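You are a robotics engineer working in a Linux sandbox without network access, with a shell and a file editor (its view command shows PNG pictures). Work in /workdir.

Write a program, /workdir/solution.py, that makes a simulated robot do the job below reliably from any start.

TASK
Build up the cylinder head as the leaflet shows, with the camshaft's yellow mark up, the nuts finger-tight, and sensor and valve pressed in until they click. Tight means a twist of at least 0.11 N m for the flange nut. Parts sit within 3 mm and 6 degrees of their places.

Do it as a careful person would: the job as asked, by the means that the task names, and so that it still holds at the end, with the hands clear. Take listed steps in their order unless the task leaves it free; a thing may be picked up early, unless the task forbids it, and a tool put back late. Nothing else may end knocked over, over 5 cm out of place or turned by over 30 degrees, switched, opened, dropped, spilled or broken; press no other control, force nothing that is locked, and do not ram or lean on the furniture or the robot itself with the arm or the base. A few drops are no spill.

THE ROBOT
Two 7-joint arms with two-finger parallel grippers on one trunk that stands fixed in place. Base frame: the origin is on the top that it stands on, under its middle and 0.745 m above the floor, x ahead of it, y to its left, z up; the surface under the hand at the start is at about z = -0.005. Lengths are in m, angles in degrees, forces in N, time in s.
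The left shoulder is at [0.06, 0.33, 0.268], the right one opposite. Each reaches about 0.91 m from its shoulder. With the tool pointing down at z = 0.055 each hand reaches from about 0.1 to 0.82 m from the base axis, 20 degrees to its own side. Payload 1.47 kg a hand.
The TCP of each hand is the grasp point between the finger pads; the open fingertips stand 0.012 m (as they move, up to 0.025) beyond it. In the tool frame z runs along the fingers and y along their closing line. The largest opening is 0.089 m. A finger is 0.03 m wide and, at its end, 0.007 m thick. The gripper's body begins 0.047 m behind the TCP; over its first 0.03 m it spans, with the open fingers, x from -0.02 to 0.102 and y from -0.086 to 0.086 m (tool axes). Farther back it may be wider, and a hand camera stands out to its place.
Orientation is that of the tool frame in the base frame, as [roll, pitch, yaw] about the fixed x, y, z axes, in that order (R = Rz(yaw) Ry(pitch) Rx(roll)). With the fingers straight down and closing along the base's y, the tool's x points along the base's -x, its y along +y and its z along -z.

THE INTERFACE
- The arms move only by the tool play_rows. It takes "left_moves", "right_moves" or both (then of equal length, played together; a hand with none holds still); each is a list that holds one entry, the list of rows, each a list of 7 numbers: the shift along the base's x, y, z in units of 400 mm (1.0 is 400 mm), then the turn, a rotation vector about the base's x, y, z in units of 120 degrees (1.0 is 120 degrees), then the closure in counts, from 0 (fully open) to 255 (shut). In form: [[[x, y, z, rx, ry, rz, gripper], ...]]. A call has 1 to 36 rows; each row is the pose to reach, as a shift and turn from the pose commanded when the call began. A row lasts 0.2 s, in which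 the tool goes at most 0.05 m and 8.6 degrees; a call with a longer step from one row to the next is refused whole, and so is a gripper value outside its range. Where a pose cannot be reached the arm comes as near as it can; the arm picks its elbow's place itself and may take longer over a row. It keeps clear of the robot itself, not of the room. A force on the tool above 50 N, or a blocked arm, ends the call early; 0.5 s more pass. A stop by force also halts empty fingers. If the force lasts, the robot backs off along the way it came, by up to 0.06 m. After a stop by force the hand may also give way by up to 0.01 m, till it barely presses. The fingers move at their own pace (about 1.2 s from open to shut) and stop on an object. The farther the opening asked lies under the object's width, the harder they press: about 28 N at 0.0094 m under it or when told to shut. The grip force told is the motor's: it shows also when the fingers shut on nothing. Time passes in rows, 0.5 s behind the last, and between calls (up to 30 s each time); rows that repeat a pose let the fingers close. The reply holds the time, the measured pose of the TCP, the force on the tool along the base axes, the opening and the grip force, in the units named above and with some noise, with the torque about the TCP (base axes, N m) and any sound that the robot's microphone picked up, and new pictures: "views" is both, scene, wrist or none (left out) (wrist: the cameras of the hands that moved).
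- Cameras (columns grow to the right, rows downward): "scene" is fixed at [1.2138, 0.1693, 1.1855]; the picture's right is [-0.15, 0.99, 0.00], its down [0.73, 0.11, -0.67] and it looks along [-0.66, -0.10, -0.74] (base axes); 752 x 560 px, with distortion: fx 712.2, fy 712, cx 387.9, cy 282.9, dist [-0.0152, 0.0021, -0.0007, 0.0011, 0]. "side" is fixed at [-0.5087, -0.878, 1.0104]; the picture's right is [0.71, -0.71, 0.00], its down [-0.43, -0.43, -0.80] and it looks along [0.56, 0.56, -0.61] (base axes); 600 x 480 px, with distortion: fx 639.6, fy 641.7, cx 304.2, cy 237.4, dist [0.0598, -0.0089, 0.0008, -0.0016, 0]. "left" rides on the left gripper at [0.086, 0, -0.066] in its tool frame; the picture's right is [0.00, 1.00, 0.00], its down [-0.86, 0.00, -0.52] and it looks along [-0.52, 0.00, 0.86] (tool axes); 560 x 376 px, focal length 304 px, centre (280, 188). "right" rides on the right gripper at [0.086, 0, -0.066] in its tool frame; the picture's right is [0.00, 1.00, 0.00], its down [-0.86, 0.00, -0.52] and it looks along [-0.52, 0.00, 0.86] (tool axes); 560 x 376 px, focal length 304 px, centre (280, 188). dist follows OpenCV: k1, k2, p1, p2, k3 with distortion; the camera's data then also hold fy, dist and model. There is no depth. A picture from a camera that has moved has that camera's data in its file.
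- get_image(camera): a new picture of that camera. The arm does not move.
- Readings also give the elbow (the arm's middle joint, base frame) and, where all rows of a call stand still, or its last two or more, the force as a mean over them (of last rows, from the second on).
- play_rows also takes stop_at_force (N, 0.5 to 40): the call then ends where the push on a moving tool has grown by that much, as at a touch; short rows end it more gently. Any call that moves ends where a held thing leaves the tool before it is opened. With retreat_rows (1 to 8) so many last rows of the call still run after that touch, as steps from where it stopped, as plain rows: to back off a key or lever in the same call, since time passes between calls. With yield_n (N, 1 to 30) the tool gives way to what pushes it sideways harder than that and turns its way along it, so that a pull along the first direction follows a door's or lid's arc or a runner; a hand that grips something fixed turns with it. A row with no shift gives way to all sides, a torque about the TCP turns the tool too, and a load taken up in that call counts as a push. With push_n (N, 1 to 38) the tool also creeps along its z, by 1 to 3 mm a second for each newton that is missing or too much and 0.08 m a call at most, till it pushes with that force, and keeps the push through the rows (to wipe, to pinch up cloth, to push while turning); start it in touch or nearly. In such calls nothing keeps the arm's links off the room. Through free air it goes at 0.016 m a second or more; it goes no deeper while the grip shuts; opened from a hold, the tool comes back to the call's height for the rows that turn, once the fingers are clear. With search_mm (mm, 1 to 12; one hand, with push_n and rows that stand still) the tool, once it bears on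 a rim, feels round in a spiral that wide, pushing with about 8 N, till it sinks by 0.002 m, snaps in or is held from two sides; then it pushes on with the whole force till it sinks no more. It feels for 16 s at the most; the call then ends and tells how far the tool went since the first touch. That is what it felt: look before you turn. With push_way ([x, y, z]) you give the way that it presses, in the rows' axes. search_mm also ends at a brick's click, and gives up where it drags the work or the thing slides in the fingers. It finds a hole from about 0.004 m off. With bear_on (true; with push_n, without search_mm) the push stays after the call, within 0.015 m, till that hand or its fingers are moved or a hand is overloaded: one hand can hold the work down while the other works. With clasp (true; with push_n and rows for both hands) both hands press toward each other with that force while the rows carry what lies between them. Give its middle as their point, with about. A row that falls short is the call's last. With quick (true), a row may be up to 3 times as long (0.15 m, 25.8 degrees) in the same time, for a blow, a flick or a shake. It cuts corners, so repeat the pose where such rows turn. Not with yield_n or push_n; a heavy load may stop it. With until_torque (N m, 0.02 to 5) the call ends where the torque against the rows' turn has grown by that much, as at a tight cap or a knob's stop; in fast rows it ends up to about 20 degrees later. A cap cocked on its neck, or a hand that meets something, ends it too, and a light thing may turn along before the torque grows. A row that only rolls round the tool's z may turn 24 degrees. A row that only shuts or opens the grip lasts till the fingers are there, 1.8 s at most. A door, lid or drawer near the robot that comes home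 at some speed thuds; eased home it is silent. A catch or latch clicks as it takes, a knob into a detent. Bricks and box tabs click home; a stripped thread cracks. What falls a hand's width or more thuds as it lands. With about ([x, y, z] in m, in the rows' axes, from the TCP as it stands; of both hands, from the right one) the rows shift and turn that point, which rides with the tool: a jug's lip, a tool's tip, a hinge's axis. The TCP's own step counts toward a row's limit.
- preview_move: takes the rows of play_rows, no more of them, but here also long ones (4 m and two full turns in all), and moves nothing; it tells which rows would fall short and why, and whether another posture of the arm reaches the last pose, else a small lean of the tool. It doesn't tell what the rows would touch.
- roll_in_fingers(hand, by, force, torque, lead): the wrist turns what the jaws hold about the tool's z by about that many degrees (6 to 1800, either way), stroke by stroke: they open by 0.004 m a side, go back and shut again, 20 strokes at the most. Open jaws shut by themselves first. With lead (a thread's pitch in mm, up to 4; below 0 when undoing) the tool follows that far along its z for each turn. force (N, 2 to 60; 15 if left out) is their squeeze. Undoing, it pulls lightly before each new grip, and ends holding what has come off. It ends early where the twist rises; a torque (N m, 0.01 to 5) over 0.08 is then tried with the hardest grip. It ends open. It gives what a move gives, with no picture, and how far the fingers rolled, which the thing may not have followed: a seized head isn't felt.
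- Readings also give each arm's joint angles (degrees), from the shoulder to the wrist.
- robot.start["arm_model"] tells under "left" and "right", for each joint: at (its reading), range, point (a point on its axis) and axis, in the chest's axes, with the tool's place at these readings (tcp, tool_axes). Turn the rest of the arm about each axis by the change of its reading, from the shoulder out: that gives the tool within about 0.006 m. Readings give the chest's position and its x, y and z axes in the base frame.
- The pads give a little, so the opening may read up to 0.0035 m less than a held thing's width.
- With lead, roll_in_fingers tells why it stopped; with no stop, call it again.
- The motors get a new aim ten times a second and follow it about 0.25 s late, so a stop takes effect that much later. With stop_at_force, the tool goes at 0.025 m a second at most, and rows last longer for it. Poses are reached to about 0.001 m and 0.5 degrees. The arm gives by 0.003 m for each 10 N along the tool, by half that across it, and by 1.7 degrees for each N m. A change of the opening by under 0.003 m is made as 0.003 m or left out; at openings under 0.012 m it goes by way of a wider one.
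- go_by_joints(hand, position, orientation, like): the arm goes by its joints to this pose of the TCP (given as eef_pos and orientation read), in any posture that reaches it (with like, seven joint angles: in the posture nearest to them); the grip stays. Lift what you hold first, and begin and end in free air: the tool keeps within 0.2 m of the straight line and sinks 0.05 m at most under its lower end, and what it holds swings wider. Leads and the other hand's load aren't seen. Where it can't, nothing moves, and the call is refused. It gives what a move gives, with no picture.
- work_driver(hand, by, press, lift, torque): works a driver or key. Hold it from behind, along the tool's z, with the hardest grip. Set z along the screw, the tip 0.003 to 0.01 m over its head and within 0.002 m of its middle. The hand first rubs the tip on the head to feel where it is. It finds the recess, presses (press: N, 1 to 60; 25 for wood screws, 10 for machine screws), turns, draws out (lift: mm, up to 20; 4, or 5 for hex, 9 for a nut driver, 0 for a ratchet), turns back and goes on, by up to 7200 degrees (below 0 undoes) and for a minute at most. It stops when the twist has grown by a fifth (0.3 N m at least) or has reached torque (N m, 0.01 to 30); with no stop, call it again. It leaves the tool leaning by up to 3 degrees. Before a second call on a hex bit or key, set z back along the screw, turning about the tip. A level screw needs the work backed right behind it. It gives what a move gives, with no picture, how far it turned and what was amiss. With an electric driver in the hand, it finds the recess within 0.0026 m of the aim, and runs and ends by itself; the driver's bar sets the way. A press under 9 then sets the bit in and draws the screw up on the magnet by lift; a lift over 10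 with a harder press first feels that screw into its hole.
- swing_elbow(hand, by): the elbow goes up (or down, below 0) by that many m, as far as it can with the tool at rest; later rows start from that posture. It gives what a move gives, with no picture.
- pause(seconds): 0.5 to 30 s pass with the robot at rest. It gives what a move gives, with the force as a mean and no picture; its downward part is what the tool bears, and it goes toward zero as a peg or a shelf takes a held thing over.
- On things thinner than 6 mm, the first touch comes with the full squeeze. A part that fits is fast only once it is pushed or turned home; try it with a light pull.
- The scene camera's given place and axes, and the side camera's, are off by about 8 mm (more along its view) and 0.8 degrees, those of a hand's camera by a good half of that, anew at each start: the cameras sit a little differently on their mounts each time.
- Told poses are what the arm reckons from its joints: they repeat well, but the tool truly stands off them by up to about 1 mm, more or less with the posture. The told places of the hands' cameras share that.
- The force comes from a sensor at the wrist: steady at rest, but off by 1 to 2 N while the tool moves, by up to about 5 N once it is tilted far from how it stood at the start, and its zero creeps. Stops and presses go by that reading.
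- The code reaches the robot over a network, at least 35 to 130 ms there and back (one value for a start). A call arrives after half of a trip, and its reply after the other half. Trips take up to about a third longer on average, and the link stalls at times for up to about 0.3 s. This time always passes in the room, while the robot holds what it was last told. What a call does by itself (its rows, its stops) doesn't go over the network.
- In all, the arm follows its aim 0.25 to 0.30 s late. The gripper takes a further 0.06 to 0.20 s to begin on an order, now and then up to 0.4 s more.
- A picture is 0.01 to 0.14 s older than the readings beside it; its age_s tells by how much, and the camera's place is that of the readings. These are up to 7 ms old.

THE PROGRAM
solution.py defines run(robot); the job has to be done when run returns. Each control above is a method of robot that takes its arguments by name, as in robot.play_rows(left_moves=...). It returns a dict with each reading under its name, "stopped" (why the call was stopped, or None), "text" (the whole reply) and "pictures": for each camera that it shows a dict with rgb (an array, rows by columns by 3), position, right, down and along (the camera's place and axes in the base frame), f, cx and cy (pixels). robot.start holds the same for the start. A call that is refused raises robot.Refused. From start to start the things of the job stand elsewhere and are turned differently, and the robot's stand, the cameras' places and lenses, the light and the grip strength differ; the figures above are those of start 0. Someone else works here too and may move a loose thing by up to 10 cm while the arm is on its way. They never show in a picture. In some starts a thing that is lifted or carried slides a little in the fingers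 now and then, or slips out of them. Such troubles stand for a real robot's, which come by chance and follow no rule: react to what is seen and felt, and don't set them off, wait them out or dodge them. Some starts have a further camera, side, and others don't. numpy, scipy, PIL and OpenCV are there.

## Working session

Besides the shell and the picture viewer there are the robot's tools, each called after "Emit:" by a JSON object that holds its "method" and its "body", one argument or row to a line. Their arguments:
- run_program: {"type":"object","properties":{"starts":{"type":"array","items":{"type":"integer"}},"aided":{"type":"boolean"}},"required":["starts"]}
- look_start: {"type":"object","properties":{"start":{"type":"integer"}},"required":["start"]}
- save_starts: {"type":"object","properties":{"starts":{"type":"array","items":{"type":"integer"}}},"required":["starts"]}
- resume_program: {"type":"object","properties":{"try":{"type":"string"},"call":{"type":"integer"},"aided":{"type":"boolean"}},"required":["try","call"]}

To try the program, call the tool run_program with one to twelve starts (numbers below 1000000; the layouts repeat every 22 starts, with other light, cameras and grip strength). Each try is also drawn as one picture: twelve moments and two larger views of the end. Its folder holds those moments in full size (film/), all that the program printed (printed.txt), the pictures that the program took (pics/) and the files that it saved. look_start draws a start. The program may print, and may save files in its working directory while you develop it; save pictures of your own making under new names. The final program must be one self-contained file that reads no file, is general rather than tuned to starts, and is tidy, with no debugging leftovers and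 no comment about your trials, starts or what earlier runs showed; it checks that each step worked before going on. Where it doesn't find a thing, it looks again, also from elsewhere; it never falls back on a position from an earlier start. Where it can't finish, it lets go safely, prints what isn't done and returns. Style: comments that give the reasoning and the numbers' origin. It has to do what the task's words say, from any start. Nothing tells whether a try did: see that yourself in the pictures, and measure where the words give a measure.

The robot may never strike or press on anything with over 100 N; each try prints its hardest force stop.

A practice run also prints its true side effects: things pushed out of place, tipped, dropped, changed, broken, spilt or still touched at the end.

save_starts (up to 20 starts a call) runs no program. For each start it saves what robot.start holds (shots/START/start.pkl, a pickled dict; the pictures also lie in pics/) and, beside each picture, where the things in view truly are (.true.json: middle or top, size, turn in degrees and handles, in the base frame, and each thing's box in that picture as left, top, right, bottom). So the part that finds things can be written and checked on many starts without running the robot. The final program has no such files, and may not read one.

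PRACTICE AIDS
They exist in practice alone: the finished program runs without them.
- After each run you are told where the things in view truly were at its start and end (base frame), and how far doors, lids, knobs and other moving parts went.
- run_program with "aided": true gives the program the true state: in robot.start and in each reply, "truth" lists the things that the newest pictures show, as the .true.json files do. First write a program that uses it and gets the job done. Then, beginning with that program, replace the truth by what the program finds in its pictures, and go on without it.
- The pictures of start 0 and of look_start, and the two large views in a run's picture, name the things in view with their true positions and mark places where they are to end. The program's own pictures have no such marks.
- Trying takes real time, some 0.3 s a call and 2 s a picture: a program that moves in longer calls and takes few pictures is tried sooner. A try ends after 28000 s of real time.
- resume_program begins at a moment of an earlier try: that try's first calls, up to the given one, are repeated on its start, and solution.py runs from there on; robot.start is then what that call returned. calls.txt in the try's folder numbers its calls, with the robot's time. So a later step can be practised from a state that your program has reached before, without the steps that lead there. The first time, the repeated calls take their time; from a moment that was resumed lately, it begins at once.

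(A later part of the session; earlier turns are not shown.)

Emit:
{"method": "run_program", "body": {
  "starts": [4,8,9,12,13,14,17,18,19,20,21,0],
  "aided": true
}}

```text
start 4: the program ran to its end; ended at 523 s after 1132 calls; force stops 0; side effects: vg tappet3 is still touched; picture: runs/029_start4/film.png
truly, at the start (base frame, m): exhaust tappet middle [0.443, 0.486, 0.01], turned -101.0 degrees; inlet tappet middle [0.281, 0.142, 0.01], turned 2.0 degrees; inlet tappet middle [0.184, 0.388, 0.01], turned -166.0 degrees; exhaust tappet middle [0.342, 0.438, 0.01], turned -62.0 degrees; exhaust tappet middle [0.26, 0.47, 0.01], turned -146.0 degrees; inlet tappet middle [0.551, 0.205, 0.01], turned -151.0 degrees; inlet tappet middle [0.51, 0.304, 0.01], turned -61.0 degrees; exhaust tappet middle [0.387, 0.387, 0.01], turned 160.0 degrees; camshaft middle [0.205, 0.082, 0.037], turned -90.0 degrees; bearing cap middle [0.512, 0.055, 0.01], turned 11.0 degrees; bearing cap middle [0.353, -0.18, 0.01], turned -16.0 degrees; bearing cap middle [0.231, -0.355, 0.01], turned -74.0 degrees; flange nut middle [0.338, -0.367, 0.003], turned 109.0 degrees; flange nut middle [0.156, -0.161, 0.003], turned -81.0 degrees; flange nut middle [0.433, -0.214, 0.003], turned 35.0 degrees; flange nut middle [0.498, -0.213, 0.003], turned 160.0 degrees
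truly, at the end (base frame, m): exhaust tappet middle [0.443, 0.486, 0.01], turned -101.0 degrees; inlet tappet middle [0.281, 0.142, 0.01], turned 2.0 degrees; inlet tappet middle [0.603, 0.57, 0.81], turned -50.0 degrees; exhaust tappet middle [0.342, 0.438, 0.01], turned -62.0 degrees; exhaust tappet middle [0.26, 0.47, 0.01], turned -146.0 degrees; inlet tappet middle [0.551, 0.205, 0.01], turned -151.0 degrees; inlet tappet middle [0.51, 0.304, 0.01], turned -61.0 degrees; exhaust tappet middle [0.387, 0.387, 0.01], turned 160.0 degrees; camshaft middle [0.205, 0.082, 0.037], turned -90.0 degrees; bearing cap middle [0.512, 0.055, 0.01], turned 11.0 degrees; bearing cap middle [0.353, -0.18, 0.01], turned -16.0 degrees; bearing cap middle [0.231, -0.355, 0.01], turned -74.0 degrees; flange nut middle [0.338, -0.367, 0.003], turned 109.0 degrees; flange nut middle [0.156, -0.161, 0.003], turned -81.0 degrees; flange nut middle [0.433, -0.214, 0.003], turned 35.0 degrees; flange nut middle [0.498, -0.213, 0.003], turned 160.0 degrees

start 8: the program ran to its end; ended at 730 s after 1099 calls; force stops 0; side effects: vg tappet5 is still touched; picture: runs/029_start8/film.png
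truly, at the start (base frame, m): exhaust tappet middle [0.154, -0.051, 0.006], turned 91.0 degrees; inlet tappet middle [0.442, 0.533, 0.006], turned -52.0 degrees; inlet tappet middle [0.218, 0.542, 0.006], turned 90.0 degrees; exhaust tappet middle [0.299, 0.478, 0.006], turned 35.0 degrees; exhaust tappet middle [0.137, 0.241, 0.006], turned 81.0 degrees; inlet tappet middle [0.585, 0.126, 0.006], turned 110.0 degrees; inlet tappet middle [0.304, 0.306, 0.006], turned -118.0 degrees; exhaust tappet middle [0.171, 0.591, 0.006], turned -114.0 degrees; camshaft middle [0.221, 0.157, 0.032], turned -83.0 degrees; bearing cap middle [0.18, -0.253, 0.006], turned -9.0 degrees; bearing cap middle [0.141, -0.133, 0.006], turned -102.0 degrees; bearing cap middle [0.434, -0.361, 0.006], turned 120.0 degrees; flange nut middle [0.24, -0.108, -0.001], turned -82.0 degrees; flange nut middle [0.493, -0.124, -0.001], turned 144.0 degrees; flange nut middle [0.216, -0.179, -0.001], turned 69.0 degrees; flange nut middle [0.466, 0.03, -0.001], turned -156.0 degrees
truly, at the end (base frame, m): exhaust tappet middle [0.373, 0.064, 0.104], turned -53.0 degrees; inlet tappet middle [0.38, -0.006, 0.104], turned 43.0 degrees; inlet tappet middle [0.376, 0.029, 0.104], turned -94.0 degrees; exhaust tappet middle [0.367, 0.124, 0.104], turned -5.0 degrees; exhaust tappet middle [0.727, 0.345, 0.752], turned 86.0 degrees; inlet tappet middle [0.364, 0.159, 0.104], turned -95.0 degrees; inlet tappet middle [0.36, 0.195, 0.104], turned 143.0 degrees; exhaust tappet middle [0.382, -0.042, 0.104], turned -159.0 degrees; camshaft middle [0.221, 0.157, 0.032], turned -83.0 degrees; bearing cap middle [0.18, -0.253, 0.006], turned -9.0 degrees; bearing cap middle [0.141, -0.133, 0.006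], turned -102.0 degrees; bearing cap middle [0.434, -0.361, 0.006], turned 120.0 degrees; flange nut middle [0.24, -0.108, -0.001], turned -82.0 degrees; flange nut middle [0.493, -0.124, -0.001], turned 144.0 degrees; flange nut middle [0.216, -0.179, -0.001], turned 69.0 degrees; flange nut middle [0.466, 0.03, -0.001], turned -156.0 degrees

start 9: the program ran to its end; ended at 927 s after 1183 calls; force stops 0; side effects: vg nut2 is still touched; picture: runs/029_start9/film.png
truly, at the start (base frame, m): exhaust tappet middle [0.155, 0.062, 0.013], turned -75.0 degrees; inlet tappet middle [0.293, 0.138, 0.013], turned 127.0 degrees; inlet tappet middle [0.297, 0.329, 0.013], turned -23.0 degrees; exhaust tappet middle [0.265, 0.581, 0.013], turned -68.0 degrees; exhaust tappet middle [0.082, 0.088, 0.013], turned 8.0 degrees; inlet tappet middle [0.313, 0.385, 0.013], turned -35.0 degrees; inlet tappet middle [0.471, 0.509, 0.013], turned -14.0 degrees; exhaust tappet middle [0.228, 0.477, 0.013], turned 0.0 degrees; camshaft middle [0.23, 0.096, 0.039], turned -92.0 degrees; bearing cap middle [0.298, -0.221, 0.013], turned -174.0 degrees; bearing cap middle [0.371, -0.149, 0.013], turned -163.0 degrees; bearing cap middle [0.413, -0.356, 0.013], turned 112.0 degrees; flange nut middle [0.491, -0.176, 0.006], turned 106.0 degrees; flange nut middle [0.138, -0.223, 0.006], turned 43.0 degrees; flange nut middle [0.333, -0.297, 0.006], turned 50.0 degrees; flange nut middle [0.412, -0.257, 0.006], turned -138.0 degrees
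truly, at the end (base frame, m): exhaust tappet middle [0.384, 0.22, 0.111], turned -44.0 degrees; inlet tappet middle [0.383, 0.184, 0.111], turned 34.0 degrees; inlet tappet middle [0.378, 0.018, 0.111], turned 66.0 degrees; exhaust tappet middle [0.381, 0.113, 0.111], turned 126.0 degrees; exhaust tappet middle [0.376, -0.053, 0.111], turned 171.0 degrees; inlet tappet middle [0.382, 0.148, 0.111], turned 173.0 degrees; inlet tappet middle [0.377, -0.018, 0.111], turned 29.0 degrees; exhaust tappet middle [0.379, 0.053, 0.111], turned -91.0 degrees; camshaft middle [0.38, 0.092, 0.14], turned -92.0 degrees; bearing cap middle [0.385, 0.25, 0.154], turned -91.0 degrees; bearing cap middle [0.376, -0.084, 0.154], turned -92.0 degrees; bearing cap middle [0.38, 0.084, 0.154], turned 88.0 degrees; flange nut middle [0.491, -0.176, 0.006], turned 106.0 degrees; flange nut middle [0.543, -0.248, 0.934], turned -94.0 degrees; flange nut middle [0.333, -0.297, 0.006], turned 50.0 degrees; flange nut middle [0.412, -0.257, 0.006], turned -138.0 degrees

start 12: the program ran to its end; ended at 685 s after 467 calls; force stops 0; side effects: none; picture: runs/029_start12/film.png
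truly, at the start (base frame, m): exhaust tappet middle [0.367, 0.211, 0.008], turned 80.0 degrees; inlet tappet middle [0.382, 0.485, 0.008], turned -119.0 degrees; inlet tappet middle [0.572, -0.016, 0.008], turned 150.0 degrees; exhaust tappet middle [0.3, 0.224, 0.008], turned -34.0 degrees; exhaust tappet middle [0.258, 0.305, 0.008], turned -155.0 degrees; inlet tappet middle [0.581, 0.237, 0.008], turned 24.0 degrees; inlet tappet middle [0.23, 0.227, 0.008], turned -39.0 degrees; exhaust tappet middle [0.626, 0.14, 0.008], turned -130.0 degrees; camshaft middle [0.189, -0.116, 0.015], turned -88.0 degrees; bearing cap middle [0.497, -0.066, 0.008], turned -58.0 degrees; bearing cap middle [0.408, -0.335, 0.008], turned -91.0 degrees; bearing cap middle [0.309, -0.286, 0.008], turned 16.0 degrees; flange nut middle [0.485, -0.262, 0.001], turned -57.0 degrees; flange nut middle [0.328, -0.377, 0.001], turned 90.0 degrees; flange nut middle [0.45, -0.403, 0.001], turned 152.0 degrees; flange nut middle [0.256, -0.161, 0.001], turned -33.0 degrees
truly, at the end (base frame, m): exhaust tappet middle [0.381, -0.162, 0.106], turned -73.0 degrees; inlet tappet middle [0.383, -0.126, 0.106], turned -137.0 degrees; inlet tappet middle [0.384, -0.09, 0.106], turned -18.0 degrees; exhaust tappet middle [0.386, -0.055, 0.106], turned 114.0 degrees; exhaust tappet middle [0.389, 0.004, 0.106], turned 37.0 degrees; inlet tappet middle [0.392, 0.076, 0.106], turned -174.0 degrees; inlet tappet middle [0.391, 0.04, 0.106], turned -147.0 degrees; exhaust tappet middle [0.394, 0.111, 0.106], turned -164.0 degrees; camshaft middle [0.189, -0.116, 0.015], turned -88.0 degrees; bearing cap middle [0.497, -0.066, 0.008], turned -58.0 degrees; bearing cap middle [0.408, -0.335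, 0.008], turned -91.0 degrees; bearing cap middle [0.309, -0.286, 0.008], turned 16.0 degrees; flange nut middle [0.485, -0.262, 0.001], turned -57.0 degrees; flange nut middle [0.328, -0.377, 0.001], turned 90.0 degrees; flange nut middle [0.45, -0.403, 0.001], turned 152.0 degrees; flange nut middle [0.256, -0.161, 0.001], turned -33.0 degrees

start 13: the program ran to its end; ended at 709 s after 549 calls; force stops 0; side effects: none; picture: runs/029_start13/film.png
truly, at the start (base frame, m): exhaust tappet middle [0.255, 0.189, 0.01], turned -97.0 degrees; inlet tappet middle [0.498, 0.005, 0.01], turned 45.0 degrees; inlet tappet middle [0.579, 0.085, 0.01], turned -75.0 degrees; exhaust tappet middle [0.08, 0.188, 0.01], turned -10.0 degrees; exhaust tappet middle [0.244, 0.306, 0.01], turned 52.0 degrees; inlet tappet middle [0.502, 0.108, 0.01], turned -111.0 degrees; inlet tappet middle [0.293, 0.428, 0.01], turned 37.0 degrees; exhaust tappet middle [0.162, 0.127, 0.01], turned 108.0 degrees; camshaft middle [0.176, -0.179, 0.017], turned 87.0 degrees; bearing cap middle [0.464, -0.245, 0.01], turned -136.0 degrees; bearing cap middle [0.366, -0.237, 0.01], turned 117.0 degrees; bearing cap middle [0.397, -0.356, 0.01], turned 151.0 degrees; flange nut middle [0.32, -0.434, 0.003], turned 63.0 degrees; flange nut middle [0.308, -0.348, 0.003], turned -101.0 degrees; flange nut middle [0.21, -0.277, 0.003], turned 83.0 degrees; flange nut middle [0.223, -0.329, 0.003], turned -61.0 degrees
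truly, at the end (base frame, m): exhaust tappet middle [0.259, 0.162, 0.01], turned -170.0 degrees; inlet tappet middle [0.371, 0.072, 0.108], turned 157.0 degrees; inlet tappet middle [0.372, 0.036, 0.108], turned 93.0 degrees; exhaust tappet middle [0.08, 0.188, 0.01], turned -10.0 degrees; exhaust tappet middle [0.244, 0.306, 0.01], turned 52.0 degrees; inlet tappet middle [0.375, -0.094, 0.108], turned -157.0 degrees; inlet tappet middle [0.376, -0.13, 0.108], turned -155.0 degrees; exhaust tappet middle [0.242, 0.11, 0.01], turned 109.0 degrees; camshaft middle [0.176, -0.179, 0.017], turned 87.0 degrees; bearing cap middle [0.464, -0.245, 0.01], turned -136.0 degrees; bearing cap middle [0.366, -0.237, 0.01], turned 117.0 degrees; bearing cap middle [0.397, -0.356, 0.01], turned 151.0 degrees; flange nut middle [0.32, -0.434, 0.003], turned 63.0 degrees; flange nut middle [0.308, -0.348, 0.003], turned -101.0 degrees; flange nut middle [0.21, -0.277, 0.003], turned 83.0 degrees; flange nut middle [0.223, -0.329, 0.003], turned -61.0 degrees

start 14: the program ran to its end; ended at 1053 s after 1077 calls; force stops 1, the hardest at 64 N; side effects: none; picture: runs/029_start14/film.png
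truly, at the start (base frame, m): exhaust tappet middle [0.52, 0.412, 0.005], turned -102.0 degrees; inlet tappet middle [0.572, 0.405, 0.005], turned -101.0 degrees; inlet tappet middle [0.181, 0.58, 0.005], turned 179.0 degrees; exhaust tappet middle [0.182, 0.01, 0.005], turned 68.0 degrees; exhaust tappet middle [0.374, 0.352, 0.005], turned -137.0 degrees; inlet tappet middle [0.126, 0.478, 0.005], turned -126.0 degrees; inlet tappet middle [0.315, 0.501, 0.005], turned -115.0 degrees; exhaust tappet middle [0.341, 0.66, 0.005], turned -179.0 degrees; camshaft middle [0.294, 0.126, 0.032], turned -94.0 degrees; bearing cap middle [0.364, -0.133, 0.005], turned -116.0 degrees; bearing cap middle [0.496, -0.097, 0.005], turned -36.0 degrees; bearing cap middle [0.412, -0.222, 0.005], turned 158.0 degrees; flange nut middle [0.443, -0.161, -0.002], turned -174.0 degrees; flange nut middle [0.149, -0.145, -0.002], turned -99.0 degrees; flange nut middle [0.467, -0.223, -0.002], turned 151.0 degrees; flange nut middle [0.43, -0.08, -0.002], turned -35.0 degrees
truly, at the end (base frame, m): exhaust tappet middle [0.402, 0.084, 0.103], turned 53.0 degrees; inlet tappet middle [0.407, 0.013, 0.103], turned 112.0 degrees; inlet tappet middle [0.404, 0.049, 0.103], turned 18.0 degrees; exhaust tappet middle [0.391, 0.251, 0.103], turned -62.0 degrees; exhaust tappet middle [0.399, 0.144, 0.103], turned -163.0 degrees; inlet tappet middle [0.394, 0.215, 0.103], turned -121.0 degrees; inlet tappet middle [0.396, 0.179, 0.103], turned 11.0 degrees; exhaust tappet middle [0.409, -0.023, 0.103], turned -70.0 degrees; camshaft middle [0.4, 0.123, 0.133], turned -86.0 degrees; bearing cap middle [0.364, -0.133, 0.005], turned -116.0 degrees; bearing cap middle [0.496, -0.097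, 0.005], turned -36.0 degrees; bearing cap middle [0.412, -0.222, 0.005], turned 158.0 degrees; flange nut middle [0.443, -0.161, -0.002], turned -174.0 degrees; flange nut middle [0.149, -0.145, -0.002], turned -99.0 degrees; flange nut middle [0.467, -0.223, -0.002], turned 151.0 degrees; flange nut middle [0.43, -0.08, -0.002], turned -35.0 degrees

start 17: the program ran to its end; ended at 719 s after 549 calls; force stops 0; side effects: none; picture: runs/029_start17/film.png
truly, at the start (base frame, m): exhaust tappet middle [0.323, 0.364, 0.011], turned 175.0 degrees; inlet tappet middle [0.448, -0.057, 0.011], turned 0.0 degrees; inlet tappet middle [0.28, 0.412, 0.011], turned 9.0 degrees; exhaust tappet middle [0.317, 0.286, 0.011], turned 49.0 degrees; exhaust tappet middle [0.423, 0.439, 0.011], turned 123.0 degrees; inlet tappet middle [0.341, 0.541, 0.011], turned -25.0 degrees; inlet tappet middle [0.357, 0.425, 0.011], turned 147.0 degrees; exhaust tappet middle [0.15, 0.351, 0.011], turned 171.0 degrees; camshaft middle [0.202, 0.081, 0.037], turned -96.0 degrees; bearing cap middle [0.099, -0.2, 0.011], turned 167.0 degrees; bearing cap middle [0.227, -0.286, 0.011], turned 177.0 degrees; bearing cap middle [0.376, -0.2, 0.011], turned -109.0 degrees; flange nut middle [0.417, -0.45, 0.004], turned -118.0 degrees; flange nut middle [0.381, -0.258, 0.004], turned -155.0 degrees; flange nut middle [0.306, -0.233, 0.004], turned -61.0 degrees; flange nut middle [0.327, -0.5, 0.004], turned 94.0 degrees
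truly, at the end (base frame, m): exhaust tappet middle [0.323, 0.364, 0.011], turned 175.0 degrees; inlet tappet middle [0.452, -0.047, 0.011], turned 2.0 degrees; inlet tappet middle [0.237, 0.347, 0.011], turned -79.0 degrees; exhaust tappet middle [0.317, 0.286, 0.011], turned 49.0 degrees; exhaust tappet middle [0.423, 0.439, 0.011], turned 123.0 degrees; inlet tappet middle [0.319, -0.096, 0.109], turned -11.0 degrees; inlet tappet middle [0.32, -0.06, 0.109], turned 87.0 degrees; exhaust tappet middle [0.15, 0.351, 0.011], turned 171.0 degrees; camshaft middle [0.202, 0.081, 0.037], turned -96.0 degrees; bearing cap middle [0.099, -0.2, 0.011], turned 167.0 degrees; bearing cap middle [0.227, -0.286, 0.011], turned 177.0 degrees; bearing cap middle [0.376, -0.2, 0.011], turned -109.0 degrees; flange nut middle [0.417, -0.45, 0.004], turned -118.0 degrees; flange nut middle [0.381, -0.258, 0.004], turned -155.0 degrees; flange nut middle [0.306, -0.233, 0.004], turned -61.0 degrees; flange nut middle [0.327, -0.5, 0.004], turned 94.0 degrees

start 18: the program ran to its end; ended at 1069 s after 831 calls; force stops 0; side effects: vg tappet7 on the floor; picture: runs/029_start18/film.png
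truly, at the start (base frame, m): exhaust tappet middle [0.361, 0.282, 0.006], turned 15.0 degrees; inlet tappet middle [0.395, 0.35, 0.006], turned -49.0 degrees; inlet tappet middle [0.333, 0.346, 0.006], turned -43.0 degrees; exhaust tappet middle [0.535, 0.258, 0.006], turned 34.0 degrees; exhaust tappet middle [0.24, 0.297, 0.006], turned 99.0 degrees; inlet tappet middle [0.515, 0.118, 0.006], turned 82.0 degrees; inlet tappet middle [0.194, 0.408, 0.006], turned 80.0 degrees; exhaust tappet middle [0.581, 0.42, 0.006], turned -79.0 degrees; camshaft middle [0.277, 0.037, 0.032], turned -95.0 degrees; bearing cap middle [0.535, 0.034, 0.006], turned -111.0 degrees; bearing cap middle [0.325, -0.232, 0.006], turned -26.0 degrees; bearing cap middle [0.456, -0.224, 0.006], turned 36.0 degrees; flange nut middle [0.266, -0.167, -0.001], turned -159.0 degrees; flange nut middle [0.181, -0.144, -0.001], turned -78.0 degrees; flange nut middle [0.442, -0.437, -0.001], turned -69.0 degrees; flange nut middle [0.182, -0.107, -0.001], turned -28.0 degrees
truly, at the end (base frame, m): exhaust tappet middle [0.361, 0.282, 0.006], turned 15.0 degrees; inlet tappet middle [0.403, -0.079, 0.104], turned -107.0 degrees; inlet tappet middle [0.402, -0.043, 0.104], turned 3.0 degrees; exhaust tappet middle [0.535, 0.258, 0.006], turned 34.0 degrees; exhaust tappet middle [0.24, 0.297, 0.006], turned 99.0 degrees; inlet tappet middle [0.399, 0.087, 0.104], turned -37.0 degrees; inlet tappet middle [2.408, -1.862, -0.732], turned 144.0 degrees; exhaust tappet middle [0.581, 0.42, 0.006], turned -79.0 degrees; camshaft middle [0.277, 0.037, 0.032], turned -95.0 degrees; bearing cap middle [0.535, 0.034, 0.006], turned -111.0 degrees; bearing cap middle [0.325, -0.232, 0.006],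 turned -26.0 degrees; bearing cap middle [0.456, -0.224, 0.006], turned 36.0 degrees; flange nut middle [0.266, -0.167, -0.001], turned -159.0 degrees; flange nut middle [0.181, -0.144, -0.001], turned -78.0 degrees; flange nut middle [0.442, -0.437, -0.001], turned -69.0 degrees; flange nut middle [0.182, -0.107, -0.001], turned -28.0 degrees

start 19: the program ran to its end; ended at 1833 s after 1925 calls; force stops 0; side effects: vg nut2 is still touched; picture: runs/029_start19/film.png
truly, at the start (base frame, m): exhaust tappet middle [0.288, 0.098, 0.009], turned -39.0 degrees; inlet tappet middle [0.443, 0.339, 0.009], turned 38.0 degrees; inlet tappet middle [0.211, 0.167, 0.009], turned 133.0 degrees; exhaust tappet middle [0.576, -0.008, 0.009], turned 69.0 degrees; exhaust tappet middle [0.118, 0.152, 0.009], turned -16.0 degrees; inlet tappet middle [0.208, 0.408, 0.009], turned -161.0 degrees; inlet tappet middle [0.561, 0.134, 0.009], turned 13.0 degrees; exhaust tappet middle [0.372, 0.191, 0.009], turned -132.0 degrees; camshaft middle [0.166, -0.19, 0.016], turned -95.0 degrees; bearing cap middle [0.314, -0.465, 0.009], turned -142.0 degrees; bearing cap middle [0.296, -0.565, 0.009], turned 148.0 degrees; bearing cap middle [0.412, -0.444, 0.009], turned 133.0 degrees; flange nut middle [0.177, -0.445, 0.002], turned -129.0 degrees; flange nut middle [0.22, -0.441, 0.002], turned -77.0 degrees; flange nut middle [0.306, -0.334, 0.002], turned -166.0 degrees; flange nut middle [0.371, -0.541, 0.002], turned -21.0 degrees
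truly, at the end (base frame, m): exhaust tappet middle [0.372, -0.249, 0.107], turned 111.0 degrees; inlet tappet middle [0.373, -0.212, 0.107], turned -101.0 degrees; inlet tappet middle [0.374, -0.011, 0.107], turned -123.0 degrees; exhaust tappet middle [0.374, -0.081, 0.107], turned 9.0 degrees; exhaust tappet middle [0.374, -0.142, 0.107], turned -60.0 degrees; inlet tappet middle [0.374, -0.046, 0.107], turned 64.0 degrees; inlet tappet middle [0.373, -0.177, 0.107], turned 164.0 degrees; exhaust tappet middle [0.375, 0.025, 0.107], turned -27.0 degrees; camshaft middle [0.374, -0.103, 0.136], turned -90.0 degrees; bearing cap middle [0.372, -0.279, 0.15], turned -90.0 degrees; bearing cap middle [0.375, 0.056, 0.15], turned -91.0 degrees; bearing cap middle [0.373, -0.112, 0.15], turned -90.0 degrees; flange nut middle [0.177, -0.445, 0.002], turned -129.0 degrees; flange nut middle [0.511, -0.478, 0.859], turned -79.0 degrees; flange nut middle [0.306, -0.334, 0.002], turned -166.0 degrees; flange nut middle [0.398, -0.112, 0.169], turned 80.0 degrees

start 20: the program ran to its end; ended at 793 s after 1488 calls; force stops 0; side effects: vg tappet1 is still touched; picture: runs/029_start20/film.png
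truly, at the start (base frame, m): exhaust tappet middle [0.168, 0.415, 0.003], turned -165.0 degrees; inlet tappet middle [0.401, 0.361, 0.003], turned 147.0 degrees; inlet tappet middle [0.538, 0.505, 0.003], turned -95.0 degrees; exhaust tappet middle [0.394, 0.559, 0.003], turned 151.0 degrees; exhaust tappet middle [0.4, 0.612, 0.003], turned 63.0 degrees; inlet tappet middle [0.284, 0.414, 0.003], turned 20.0 degrees; inlet tappet middle [0.347, 0.466, 0.003], turned 126.0 degrees; camshaft middle [0.122, -0.004, 0.011], turned -96.0 degrees; bearing cap middle [0.159, -0.276, 0.004], turned 51.0 degrees; bearing cap middle [0.344, -0.346, 0.004], turned -61.0 degrees; bearing cap middle [0.234, -0.004, 0.004], turned 35.0 degrees; flange nut middle [0.231, -0.117, -0.004], turned -23.0 degrees; flange nut middle [0.214, -0.216, -0.004], turned -61.0 degrees; flange nut middle [0.342, -0.208, -0.004], turned 48.0 degrees; flange nut middle [0.433, -0.076, -0.004], turned -165.0 degrees; flange nut middle [0.297, -0.085, -0.004], turned 80.0 degrees
truly, at the end (base frame, m): exhaust tappet middle [0.479, 0.454, 0.674], turned -102.0 degrees; inlet tappet middle [0.366, 0.249, 0.101], turned 71.0 degrees; inlet tappet middle [0.362, 0.047, 0.101], turned -170.0 degrees; exhaust tappet middle [0.364, 0.118, 0.101], turned 120.0 degrees; exhaust tappet middle [0.361, 0.011, 0.101], turned 17.0 degrees; inlet tappet middle [0.366, 0.212, 0.101], turned -145.0 degrees; inlet tappet middle [0.363, 0.083, 0.101], turned -71.0 degrees; exhaust tappet middle [0.274, 0.225, 0.003], turned -13.0 degrees; camshaft middle [0.122, -0.004, 0.011], turned -96.0 degrees; bearing cap middle [0.159, -0.276, 0.004], turned 51.0 degrees; bearing cap middle [0.344, -0.346, 0.004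], turned -61.0 degrees; bearing cap middle [0.234, -0.004, 0.004], turned 35.0 degrees; flange nut middle [0.231, -0.117, -0.004], turned -23.0 degrees; flange nut middle [0.214, -0.216, -0.004], turned -61.0 degrees; flange nut middle [0.342, -0.208, -0.004], turned 48.0 degrees; flange nut middle [0.433, -0.076, -0.004], turned -165.0 degrees

start 21: the program ran to its end; ended at 951 s after 755 calls; force stops 0; side effects: none; picture: runs/029_start21/film.png
truly, at the start (base frame, m): exhaust tappet middle [0.311, 0.526, 0.006], turned 34.0 degrees; inlet tappet middle [0.504, 0.043, 0.006], turned 166.0 degrees; inlet tappet middle [0.487, 0.337, 0.006], turned -157.0 degrees; exhaust tappet middle [0.168, 0.414, 0.006], turned 63.0 degrees; exhaust tappet middle [0.082, 0.174, 0.006], turned -30.0 degrees; inlet tappet middle [0.475, 0.396, 0.006], turned -14.0 degrees; inlet tappet middle [0.253, 0.478, 0.006], turned 165.0 degrees; exhaust tappet middle [0.32, 0.445, 0.006], turned 59.0 degrees; camshaft middle [0.197, 0.083, 0.032], turned -84.0 degrees; bearing cap middle [0.442, -0.25, 0.006], turned -177.0 degrees; bearing cap middle [0.072, 0.097, 0.006], turned -104.0 degrees; bearing cap middle [0.381, -0.31, 0.006], turned 11.0 degrees; flange nut middle [0.236, -0.143, -0.001], turned -133.0 degrees; flange nut middle [0.4, -0.211, -0.001], turned -122.0 degrees; flange nut middle [0.362, -0.119, -0.001], turned -91.0 degrees; flange nut middle [0.228, -0.214, -0.001], turned 82.0 degrees
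truly, at the end (base frame, m): exhaust tappet middle [0.351, -0.05, 0.104], turned 174.0 degrees; inlet tappet middle [0.335, 0.152, 0.104], turned -145.0 degrees; inlet tappet middle [0.333, 0.188, 0.104], turned 90.0 degrees; exhaust tappet middle [0.13, 0.733, 0.006], turned -3.0 degrees; exhaust tappet middle [-0.021, 0.288, 0.006], turned -26.0 degrees; inlet tappet middle [0.349, -0.014, 0.104], turned 170.0 degrees; inlet tappet middle [0.346, 0.022, 0.104], turned 5.0 degrees; exhaust tappet middle [0.343, 0.057, 0.104], turned -71.0 degrees; camshaft middle [0.197, 0.083, 0.032], turned -84.0 degrees; bearing cap middle [0.442, -0.25, 0.006], turned -177.0 degrees; bearing cap middle [0.072, 0.097, 0.006], turned -104.0 degrees; bearing cap middle [0.381, -0.31, 0.006], turned 11.0 degrees; flange nut middle [0.236, -0.143, -0.001], turned -133.0 degrees; flange nut middle [0.4, -0.211, -0.001], turned -122.0 degrees; flange nut middle [0.362, -0.119, -0.001], turned -91.0 degrees; flange nut middle [0.228, -0.214, -0.001], turned 82.0 degrees

start 0: the program ran to its end; ended at 735 s after 471 calls; force stops 0; side effects: none; picture: runs/029_start0/film.png
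truly, at the start (base frame, m): exhaust tappet middle [0.234, 0.34, 0.008], turned -69.0 degrees; inlet tappet middle [0.353, 0.438, 0.008], turned -10.0 degrees; inlet tappet middle [0.509, 0.204, 0.008], turned 87.0 degrees; exhaust tappet middle [0.29, 0.315, 0.008], turned 175.0 degrees; exhaust tappet middle [0.259, 0.554, 0.008], turned -17.0 degrees; inlet tappet middle [0.538, 0.354, 0.008], turned 62.0 degrees; inlet tappet middle [0.244, 0.266, 0.008], turned 120.0 degrees; exhaust tappet middle [0.243, 0.401, 0.008], turned -116.0 degrees; camshaft middle [0.108, 0.014, 0.034], turned -96.0 degrees; bearing cap middle [0.505, -0.094, 0.008], turned 160.0 degrees; bearing cap middle [0.176, -0.196, 0.008], turned 164.0 degrees; bearing cap middle [0.241, -0.265, 0.008], turned -153.0 degrees; flange nut middle [0.439, -0.03, 0.001], turned -34.0 degrees; flange nut middle [0.352, -0.484, 0.001], turned -48.0 degrees; flange nut middle [0.17, -0.403, 0.001], turned 45.0 degrees; flange nut middle [0.299, -0.314, 0.001], turned -20.0 degrees
truly, at the end (base frame, m): exhaust tappet middle [0.234, 0.34, 0.008], turned -69.0 degrees; inlet tappet middle [0.303, -0.105, 0.106], turned 17.0 degrees; inlet tappet middle [0.304, -0.069, 0.106], turned -78.0 degrees; exhaust tappet middle [0.29, 0.315, 0.008], turned 175.0 degrees; exhaust tappet middle [0.301, -0.141, 0.106], turned -19.0 degrees; inlet tappet middle [0.312, 0.097, 0.106], turned 14.0 degrees; inlet tappet middle [0.31, 0.061, 0.106], turned -17.0 degrees; exhaust tappet middle [0.243, 0.401, 0.008], turned -116.0 degrees; camshaft middle [0.108, 0.014, 0.034], turned -96.0 degrees; bearing cap middle [0.505, -0.094, 0.008], turned 160.0 degrees; bearing cap middle [0.176, -0.196, 0.008],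 turned 164.0 degrees; bearing cap middle [0.241, -0.265, 0.008], turned -153.0 degrees; flange nut middle [0.439, -0.03, 0.001], turned -34.0 degrees; flange nut middle [0.352, -0.484, 0.001], turned -48.0 degrees; flange nut middle [0.17, -0.403, 0.001], turned 45.0 degrees; flange nut middle [0.299, -0.314, 0.001], turned -20.0 degrees
```

```bash
cd /workdir; for s in 4 8 9 12 13 14 17 18 19 20 21 0; do echo "== $s"; grep PRINT runs/029_start$s/log.txt | sed 's/PRINT Setback://' | awk '{k=$0; sub(/^\[[^]]*\]/,"",k); if(k==p){n++} else {if(p!="")print l, (n>1?"x"n:""); l=$0;n=1;p=k}} END{print l}' | cut -c1-110 | head -12; done
```

```text
== 4
[266 c120]  there is no clear way. x24
[444 c185] PRINT Not done: 4 x inlet tappet, 4 x exhaust tappet, 1 x camshaft, 3 x bearing cap, 6 x flange nut
== 8
[291 c180]  the place to lay the part down is not free. 
[538 c334]  there is no clear way. x24
[678 c402] PRINT Not done: 1 x exhaust tappet, 1 x camshaft, 3 x bearing cap, 6 x flange nut, 1 x valve, 1 x s
== 9
[757 c488]  there is no clear way. x24
[886 c537] PRINT Not done: 6 x flange nut, 1 x valve, 1 x sensor
== 12
[549 c353]  something is in the way of the hand. x12
[685 c467] PRINT Not done: 1 x camshaft, 3 x bearing cap, 6 x flange nut, 1 x valve, 1 x sensor
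== 13
[330 c199]  the exhaust tappet slipped out of the fingers. 
[371 c225]  the fingers did not meet the exhaust tappet as expected. 
[432 c255]  there is no clear way. x10
[709 c378] PRINT Not done: 4 x exhaust tappet, 1 x camshaft, 3 x bearing cap, 6 x flange nut, 1 x valve, 1 x s
== 14
[387 c205]  there is no clear way. x2
[786 c426]  the arm was stopped on its way. 
[927 c468]  the camshaft slipped out of the fingers. 
[1004 c515]  the camshaft does not lie in its bearings with the mark up. x2
[1047 c549]  no camshaft can be gripped. x8
[1053 c550] PRINT Not done: 1 x camshaft, 3 x bearing cap, 6 x flange nut, 1 x valve, 1 x sensor
== 17
[212 c120]  the fingers did not meet the inlet tappet as expected. 
[245 c143]  the inlet tappet slipped out of the fingers. x2
[392 c227]  there is no clear way. x12
[719 c388] PRINT Not done: 2 x inlet tappet, 4 x exhaust tappet, 1 x camshaft, 3 x bearing cap, 6 x flange nut
== 18
[247 c115]  the inlet tappet slipped out of the fingers. 
[556 c292]  there is no clear way. 
[582 c294]  the arm cannot go straight there. 
[662 c327]  the arm was stopped on its way. x4
[776 c360]  there is no clear way. x6
[1069 c477] PRINT Not done: 1 x inlet tappet, 4 x exhaust tappet, 1 x camshaft, 3 x bearing cap, 6 x flange nu
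== 19
[370 c179]  there is no clear way. x3
[929 c492]  the camshaft has shifted in the fingers. x2
[967 c520]  the camshaft lies otherwise than it seemed. 
[1390 c709]  the flange nut did not go in. 
[1641 c772]  there is no clear way. x24
[1742 c812] PRINT Not done: 4 x flange nut, 1 x valve, 1 x sensor
== 20
[505 c314]  there is no clear way. x24
[749 c416] PRINT Not done: 2 x exhaust tappet, 1 x camshaft, 3 x bearing cap, 6 x flange nut, 1 x valve, 1 x s
== 21
[276 c172]  the inlet tappet slipped out of the fingers. 
[540 c313]  there is no clear way. 
[604 c338]  the exhaust tappet slipped out of the fingers. x2
[728 c388]  there is no clear way. x21
[951 c396] PRINT Not done: 2 x exhaust tappet, 1 x camshaft, 3 x bearing cap, 6 x flange nut, 1 x valve, 1 x s
== 0
[488 c269]  there is no clear way. x12
[734 c374] PRINT Not done: 3 x exhaust tappet, 1 x camshaft, 3 x bearing cap, 6 x flange nut, 1 x valve, 1 x s
```

```bash
cd /workdir && cut -c1-200 runs/029_start4/log.txt | head -50; grep -n "" runs/029_start4/moves.txt | sed -n '60,100p' | cut -c1-150
```

```text
[9 c3] survey 
[130 c73] missing {} odd []
[130 c73] STATE 0 cpu 25
[130 c73] install inlet tappet [385.5, -15.2, 108.6]
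[130 c73] pick inlet tappet [184.0, 388.0, 10.6] left yaw 60 lean 0 w 30.0 open 42.0
[168 c82]    recognise inlet tappet v031 share 0.63 moved [-0.0, -0.3, 0.0] 0.0 deg 
[178 c90]    fit inlet tappet ['v032'] share 0.85 px 404 moved [-0.3, -0.1, -0.9] 1.3 deg
[178 c90]    gap 0.03
[181 c91]    refused go_by_joints it found no way there; nothing from [12.0, -22.0, -14.0, 153.0, 130.0, -22.0, -70.0] to [33.0, -3.0, 4.0, 125.0, 26.0, 44.0, 82.0]
[181 c91]    refused go_by_joints it found no way there; nothing from [12.0, -22.0, -14.0, 153.0, 130.0, -22.0, -70.0] to [30.0, -12.0, -5.0, 125.0, 28.0, 52.0, 68.0]
[186 c93]    refused go_by_joints it found no way there; nothing from [14.0, -24.0, -9.0, 145.0, 116.0, -21.0, -47.0] to [35.0, -2.0, 6.0, 121.0, 15.0, 49.0, 98.0]
[186 c93]    refused go_by_joints it found no way there; nothing from [14.0, -24.0, -9.0, 145.0, 116.0, -21.0, -47.0] to [33.0, -11.0, -4.0, 120.0, 14.0, 61.0, 88.0]
[191 c95]    refused go_by_joints it found no way there; nothing from [18.0, -24.0, -7.0, 136.0, 105.0, -23.0, -31.0] to [37.0, -1.0, 7.0, 120.0, 10.0, 52.0, 106.0]
[191 c95]    refused go_by_joints it found no way there; nothing from [18.0, -24.0, -7.0, 136.0, 105.0, -23.0, -31.0] to [34.0, -11.0, -3.0, 119.0, 9.0, 64.0, 94.0]
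[197 c97]    refused go_by_joints it found no way there; nothing from [19.0, -22.0, -3.0, 126.0, 96.0, -21.0, -16.0] to [38.0, 1.0, 7.0, 118.0, 5.0, 56.0, 113.0]
[197 c97]    refused go_by_joints it found no way there; nothing from [19.0, -22.0, -3.0, 126.0, 96.0, -21.0, -16.0] to [35.0, -10.0, -3.0, 117.0, 3.0, 70.0, 103.0]
[197 c97]    refused go_by_joints it found no way there; nothing from [19.0, -22.0, -3.0, 126.0, 96.0, -21.0, -16.0] to [35.0, -5.0, 17.0, 111.0, 18.0, 56.0, 107.0]
[203 c99]    refused go_by_joints it found no way there; nothing from [28.0, -8.0, -18.0, 129.0, 119.0, -20.0, -48.0] to [38.0, 0.0, 4.0, 119.0, 16.0, 49.0, 98.0]
[203 c99]    refused go_by_joints it found no way there; nothing from [28.0, -8.0, -18.0, 129.0, 119.0, -20.0, -48.0] to [35.0, -9.0, -5.0, 118.0, 14.0, 61.0, 88.0]
[203 c99]    refused go_by_joints it found no way there; nothing from [28.0, -8.0, -18.0, 129.0, 119.0, -20.0, -48.0] to [36.0, -3.0, 12.0, 113.0, 30.0, 50.0, 89.0]
[203 c99]    refused go_by_joints it found no way there; nothing from [28.0, -8.0, -18.0, 129.0, 119.0, -20.0, -48.0] to [57.0, -3.0, -19.0, 106.0, 26.0, 59.0, 84.0]
[203 c99]    refused go_by_joints it found no way there; nothing from [28.0, -8.0, -18.0, 129.0, 119.0, -20.0, -48.0] to [38.0, -21.0, 3.0, 129.0, 25.0, 57.0, 89.0]
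[203 c99]    refused go_by_joints it found no way there; nothing from [28.0, -8.0, -18.0, 129.0, 119.0, -20.0, -48.0] to [29.0, -17.0, -5.0, 111.0, 30.0, 66.0, -12.0]
[203 c99]    refused go_by_joints it found no way there; nothing from [28.0, -8.0, -18.0, 129.0, 119.0, -20.0, -48.0] to [68.0, -2.0, -27.0, 113.0, 18.0, 56.0, 95.0]
[203 c99]    refused go_by_joints it found no way there; nothing from [28.0, -8.0, -18.0, 129.0, 119.0, -20.0, -48.0] to [37.0, -0.0, -2.0, 95.0, 37.0, 61.0, 68.0]
[203 c99]    refused go_by_joints it found no way there; nothing from [28.0, -8.0, -18.0, 129.0, 119.0, -20.0, -48.0] to [49.0, -16.0, -6.0, 114.0, 41.0, 55.0, -16.0]
[203 c99]    refused go_by_joints it found no way there; nothing from [28.0, -8.0, -18.0, 129.0, 119.0, -20.0, -48.0] to [32.0, 12.0, 1.0, 93.0, 21.0, 60.0, 83.0]
[203 c99]    refused go_by_joints it found no way there; nothing from [28.0, -8.0, -18.0, 129.0, 119.0, -20.0, -48.0] to [5.0, -18.0, -4.0, 110.0, 22.0, 73.0, -9.0]
[210 c101]    refused go_by_joints it found no way there; nothing from [15.0, -17.0, -31.0, 132.0, 118.0, -22.0, -75.0] to [30.0, -11.0, -10.0, 121.0, 31.0, 48.0, 59.0]
[210 c101]    refused go_by_joints it found no way there; nothing from [15.0, -17.0, -31.0, 132.0, 118.0, -22.0, -75.0] to [30.0, -7.0, 2.0, 117.0, 45.0, 38.0, 56.0]
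[210 c101]    refused go_by_joints it found no way there; nothing from [15.0, -17.0, -31.0, 132.0, 118.0, -22.0, -75.0] to [25.0, -19.0, -10.0, 114.0, 37.0, 58.0, -23.0]
[210 c101]    refused go_by_joints it found no way there; nothing from [15.0, -17.0, -31.0, 132.0, 118.0, -22.0, -75.0] to [32.0, -22.0, -4.0, 130.0, 39.0, 44.0, 60.0]
[210 c101]    refused go_by_joints it found no way there; nothing from [15.0, -17.0, -31.0, 132.0, 118.0, -22.0, -75.0] to [48.0, -6.0, -23.0, 110.0, 40.0, 46.0, 54.0]
[210 c101]    refused go_by_joints it found no way there; nothing from [15.0, -17.0, -31.0, 132.0, 118.0, -22.0, -75.0] to [4.0, -19.0, -8.0, 112.0, 30.0, 65.0, -19.0]
[210 c101]    refused go_by_joints it found no way there; nothing from [15.0, -17.0, -31.0, 132.0, 118.0, -22.0, -75.0] to [40.0, -19.0, -14.0, 117.0, 52.0, 44.0, -33.0]
[210 c101]    refused go_by_joints it found no way there; nothing from [15.0, -17.0, -31.0, 132.0, 118.0, -22.0, -75.0] to [56.0, -6.0, -29.0, 117.0, 37.0, 41.0, 60.0]
[210 c101]    refused go_by_joints it found no way there; nothing from [15.0, -17.0, -31.0, 132.0, 118.0, -22.0, -75.0] to [30.0, -5.0, -9.0, 101.0, 48.0, 49.0, 41.0]
[210 c101]    refused go_by_joints it found no way there; nothing from [15.0, -17.0, -31.0, 132.0, 118.0, -22.0, -75.0] to [27.0, 6.0, -6.0, 99.0, 36.0, 47.0, 54.0]
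[210 c101]    refused go_by_joints it found no way there; nothing from [15.0, -17.0, -31.0, 132.0, 118.0, -22.0, -75.0] to [-22.0, -20.0, -6.0, 111.0, 22.0, 73.0, -14.0]
[210 c101]    refused go_by_joints it found no way there; nothing from [15.0, -17.0, -31.0, 132.0, 118.0, -22.0, -75.0] to [32.0, 6.0, -7.0, 100.0, 46.0, 39.0, 46.0]
[210 c101]    refused go_by_joints it found no way there; nothing from [15.0, -17.0, -31.0, 132.0, 118.0, -22.0, -75.0] to [52.0, -19.0, -16.0, 119.0, 59.0, 36.0, -38.0]
[214 c102]    refused go_by_joints it found no way there; nothing from [14.0, -22.0, -15.0, 153.0, 128.0, -23.0, -68.0] to [31.0, -8.0, 9.0, 123.0, 44.0, 40.0, 65.0]
[214 c102]    refused go_by_joints it found no way there; nothing from [14.0, -22.0, -15.0, 153.0, 128.0, -23.0, -68.0] to [33.0, -23.0, 2.0, 136.0, 39.0, 47.0, 68.0]
[214 c102]    refused go_by_joints it found no way there; nothing from [14.0, -22.0, -15.0, 153.0, 128.0, -23.0, -68.0] to [25.0, -21.0, -5.0, 121.0, 40.0, 58.0, -21.0]
[214 c102]    refused go_by_joints it found no way there; nothing from [14.0, -22.0, -15.0, 153.0, 128.0, -23.0, -68.0] to [4.0, -21.0, -4.0, 118.0, 32.0, 65.0, -17.0]
[214 c102]    refused go_by_joints it found no way there; nothing from [14.0, -22.0, -15.0, 153.0, 128.0, -23.0, -68.0] to [41.0, -21.0, -6.0, 125.0, 52.0, 47.0, -28.0]
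[214 c102]    refused go_by_joints it found no way there; nothing from [14.0, -22.0, -15.0, 153.0, 128.0, -23.0, -68.0] to [49.0, -7.0, -18.0, 116.0, 40.0, 49.0, 62.0]
[214 c102]    refused go_by_joints it found no way there; nothing from [14.0, -22.0, -15.0, 153.0, 128.0, -23.0, -68.0] to [60.0, -6.0, -25.0, 121.0, 32.0, 47.0, 74.0]
[214 c102]    refused go_by_joints it found no way there; nothing from [14.0, -22.0, -15.0, 153.0, 128.0, -23.0, -68.0] to [30.0, -7.0, -3.0, 110.0, 52.0, 49.0, 44.0]
[214 c102]    refused go_by_joints it found no way there; nothing from [14.0, -22.0, -15.0, 153.0, 128.0, -23.0, -68.0] to [28.0, 6.0, -0.0, 104.0, 35.0, 50.0, 62.0]
60:60 104.4 play_rows left {} p[162.9, 611.9, 418.4] o[-180.0, -0.1, 69.9] F[-0.3, -0.5, -0.6] M[0.07, -0.05, 0.0] g0.0 None []
61:61 107.3 go_by_joints left {} p[451.1, 174.4, 203.0] o[-179.7, -10.0, -0.6] F[0.1, -0.1, -0.3] M[0.0, 0.01, 0.01] g0.0 None []
62:62 108.1 play_rows left {} p[451.2, 174.9, 203.2] o[-179.8, -10.0, -0.6] F[0.1, -0.1, -0.4] M[0.02, 0.0, 0.02] g0.0 None []
63:63 110.5 go_by_joints left {} p[392.0, 269.0, 242.7] o[179.9, -4.9, 79.2] F[-0.2, -0.5, -0.7] M[0.1, -0.04, 0.0] g0.0 None []
64:64 111.3 play_rows left {} p[392.0, 268.9, 242.4] o[179.9, -4.9, 79.1] F[-0.3, -0.6, -0.6] M[0.09, -0.04, 0.0] g0.0 None []
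65:65 117.0 go_by_joints left {} p[325.2, 176.5, 203.4] o[179.9, -10.0, -170.7] F[0.2, -0.2, -0.7] M[0.01, 0.05, 0.0] g0.0 None []
66:66 117.9 play_rows left {} p[325.2, 176.6, 203.4] o[179.9, -10.0, -170.6] F[0.3, -0.2, -0.8] M[0.02, 0.08, 0.0] g0.0 None []
67:67 120.6 go_by_joints left {} p[388.4, 152.8, 201.0] o[-180.0, -0.2, -90.9] F[0.0, -0.1, -0.5] M[0.01, 0.0, 0.01] g0.0 None []
68:68 121.4 play_rows left {} p[388.1, 152.9, 201.0] o[-180.0, -0.2, -91.0] F[-0.2, -0.1, -0.7] M[-0.01, -0.04, 0.02] g0.0 None []
69:69 123.7 go_by_joints left {} p[436.4, 157.7, 190.6] o[-180.0, 15.3, -20.8] F[-0.1, -0.4, -0.6] M[0.04, 0.0, -0.01] g0.0 None []
70:70 124.5 play_rows left {} p[436.3, 157.5, 190.8] o[180.0, 15.2, -21.0] F[-0.2, -0.3, -0.5] M[0.03, -0.01, 0.0] g0.0 None []
71:71 125.8 go_by_joints left {} p[435.3, 157.2, 251.3] o[179.9, 15.1, -21.0] F[0.2, -0.4, -0.5] M[0.05, 0.05, -0.01] g0.0 None []
72:72 129.2 go_by_joints left {} p[335.7, 115.3, 210.9] o[179.7, -55.2, 49.5] F[-0.2, 0.0, -0.6] M[0.05, -0.07, 0.01] g0.0 None []
73:73 130.1 play_rows left {} p[335.8, 115.3, 210.8] o[179.9, -55.1, 49.4] F[-0.2, 0.1, -0.4] M[0.02, -0.06, -0.02] g0.0 None []
74:74 155.5 play_rows left {} p[335.8, 115.4, 210.8] o[179.9, -55.1, 49.4] F[-0.1, 0.3, -0.5] M[0.01, -0.07, -0.02] g0.0416 None []
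75:75 156.6 play_rows left {} p[335.5, 115.3, 231.0] o[179.8, -55.0, 49.4] F[0.0, -0.2, -0.5] M[0.05, -0.05, 0.02] g0.0416 None []
76:76 157.9 go_by_joints left {} p[335.5, 114.6, 291.3] o[179.8, -55.0, 49.4] F[-0.1, -0.4, -0.7] M[0.09, -0.08, 0.04] g0.0416 None []
77:77 160.6 go_by_joints left {} p[379.2, 29.2, 228.7] o[151.3, 6.8, 18.2] F[-0.2, 0.1, -0.5] M[-0.05, -0.02, 0.02] g0.0416 None []
78:78 163.9 go_by_joints left {} p[343.5, 455.6, 148.0] o[162.2, -26.5, 62.6] F[0.1, -0.2, -0.4] M[0.03, -0.02, 0.02] g0.0416 None []
79:79 165.5 go_by_joints left {} p[184.3, 388.0, 113.1] o[179.8, -0.2, 60.2] F[-0.3, -0.4, -0.5] M[0.06, -0.05, 0.01] g0.0416 None []
80:80 166.4 play_rows left {'stop_at_force': 5} p[184.4, 388.0, 113.1] o[-179.9, 0.3, 59.7] F[0.1, -0.2, -0.6] M[0.02, 0.02, 0.01] g0.0416 None []
81:81 167.2 play_rows left {} p[183.3, 388.2, 113.7] o[-179.9, -0.2, 60.0] F[-0.1, -0.5, -0.3] M[0.05, 0.01, 0.0] g0.0416 None []
82:82 168.1 play_rows left {} p[183.4, 388.0, 113.8] o[-179.9, -0.1, 60.0] F[0.0, -0.1, -0.5] M[0.0, 0.0, 0.01] g0.0416 None []
83:83 169.1 play_rows left {} p[183.4, 388.0, 113.8] o[-179.9, -0.1, 60.0] F[0.0, -0.1, -0.4] M[0.0, 0.0, 0.02] g0.0416 None []
84:85 173.0 play_rows left {'stop_at_force': 5} p[184.8, 387.9, 37.7] o[179.8, 0.2, 60.0] F[-0.3, -0.5, -0.5] M[0.07, -0.04, 0.01] g0.0416 None []
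85:86 173.9 play_rows left {} p[184.0, 387.4, 38.8] o[-179.9, -0.1, 60.0] F[-0.3, 0.1, -0.6] M[-0.03, -0.03, 0.02] g0.0416 None []
86:87 175.3 play_rows left {} p[184.0, 387.4, 38.7] o[-179.8, -0.1, 60.0] F[-0.4, 0.2, -0.3] M[-0.02, -0.02, 0.02] g0.03 None []
87:89 177.5 play_rows left {} p[183.4, 387.4, 113.1] o[-179.9, -0.1, 60.0] F[-0.2, -0.3, -0.8] M[0.05, -0.04, 0.0] g0.03 None []
88:90 178.3 play_rows left {} p[183.4, 387.3, 113.2] o[-179.8, -0.1, 60.0] F[0.0, -0.2, -0.8] M[0.04, -0.01, 0.01] g0.03 None []
89:91 180.8 go_by_joints left {} p[387.0, 452.8, 166.8] o[153.5, -23.5, 74.8] F[-0.2, -0.4, -1.0] M[0.06, -0.06, 0.04] g0.03 None []
90:92 183.1 go_by_joints left {} p[183.3, 387.0, 173.4] o[-179.9, 0.0, 60.0] F[0.3, 0.0, -0.8] M[0.0, 0.03, 0.0] g0.03 None []
91:93 185.6 go_by_joints left {} p[475.9, 428.4, 276.4] o[133.4, -23.6, 84.2] F[-0.2, 0.0, -1.5] M[0.01, -0.14, -0.02] g0.03 None []
92:94 188.2 go_by_joints left {} p[183.6, 387.1, 243.2] o[-179.8, -0.1, 59.9] F[-0.3, 0.0, -1.2] M[0.01, -0.04, 0.01] g0.03 None []
93:95 191.0 go_by_joints left {} p[526.7, 397.6, 374.8] o[119.6, -20.7, 89.7] F[-0.3, 0.0, -1.0] M[0.01, -0.09, 0.0] g0.03 None []
94:96 194.0 go_by_joints left {} p[183.1, 386.7, 333.9] o[179.8, -0.2, 59.8] F[-0.1, -0.2, -0.8] M[0.03, 0.0, 0.01] g0.03 None []
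95:97 197.0 go_by_joints left {} p[569.3, 348.1, 479.2] o[106.5, -13.8, 91.1] F[-0.4, 0.2, -0.7] M[0.0, -0.07, -0.03] g0.03 None []
96:98 200.6 go_by_joints left {} p[302.8, 386.5, 194.1] o[180.0, -0.1, 59.9] F[0.3, -0.1, -0.8] M[0.01, 0.05, 0.01] g0.03 None []
97:99 203.1 go_by_joints left {} p[559.2, 384.7, 279.1] o[133.2, -21.2, 82.2] F[-0.6, -0.3, -1.1] M[0.03, -0.12, 0.03] g0.03 None []
98:100 208.1 go_by_joints left {} p[220.6, 501.1, 193.8] o[-179.9, 0.0, 60.1] F[0.0, -0.1, -1.2] M[-0.02, 0.01, 0.01] g0.03 None []
99:101 210.5 go_by_joints left {} p[464.6, 596.3, 295.5] o[140.3, -36.1, 87.4] F[0.0, 0.0, -0.8] M[0.0, -0.02, 0.01] g0.03 None []
100:102 214.0 go_by_joints left {} p[386.7, 452.1, 166.6] o[153.7, -23.5, 74.6] F[-0.5, -0.3, -0.9] M[0.03, -0.1, 0.0] g0.03 None []
```

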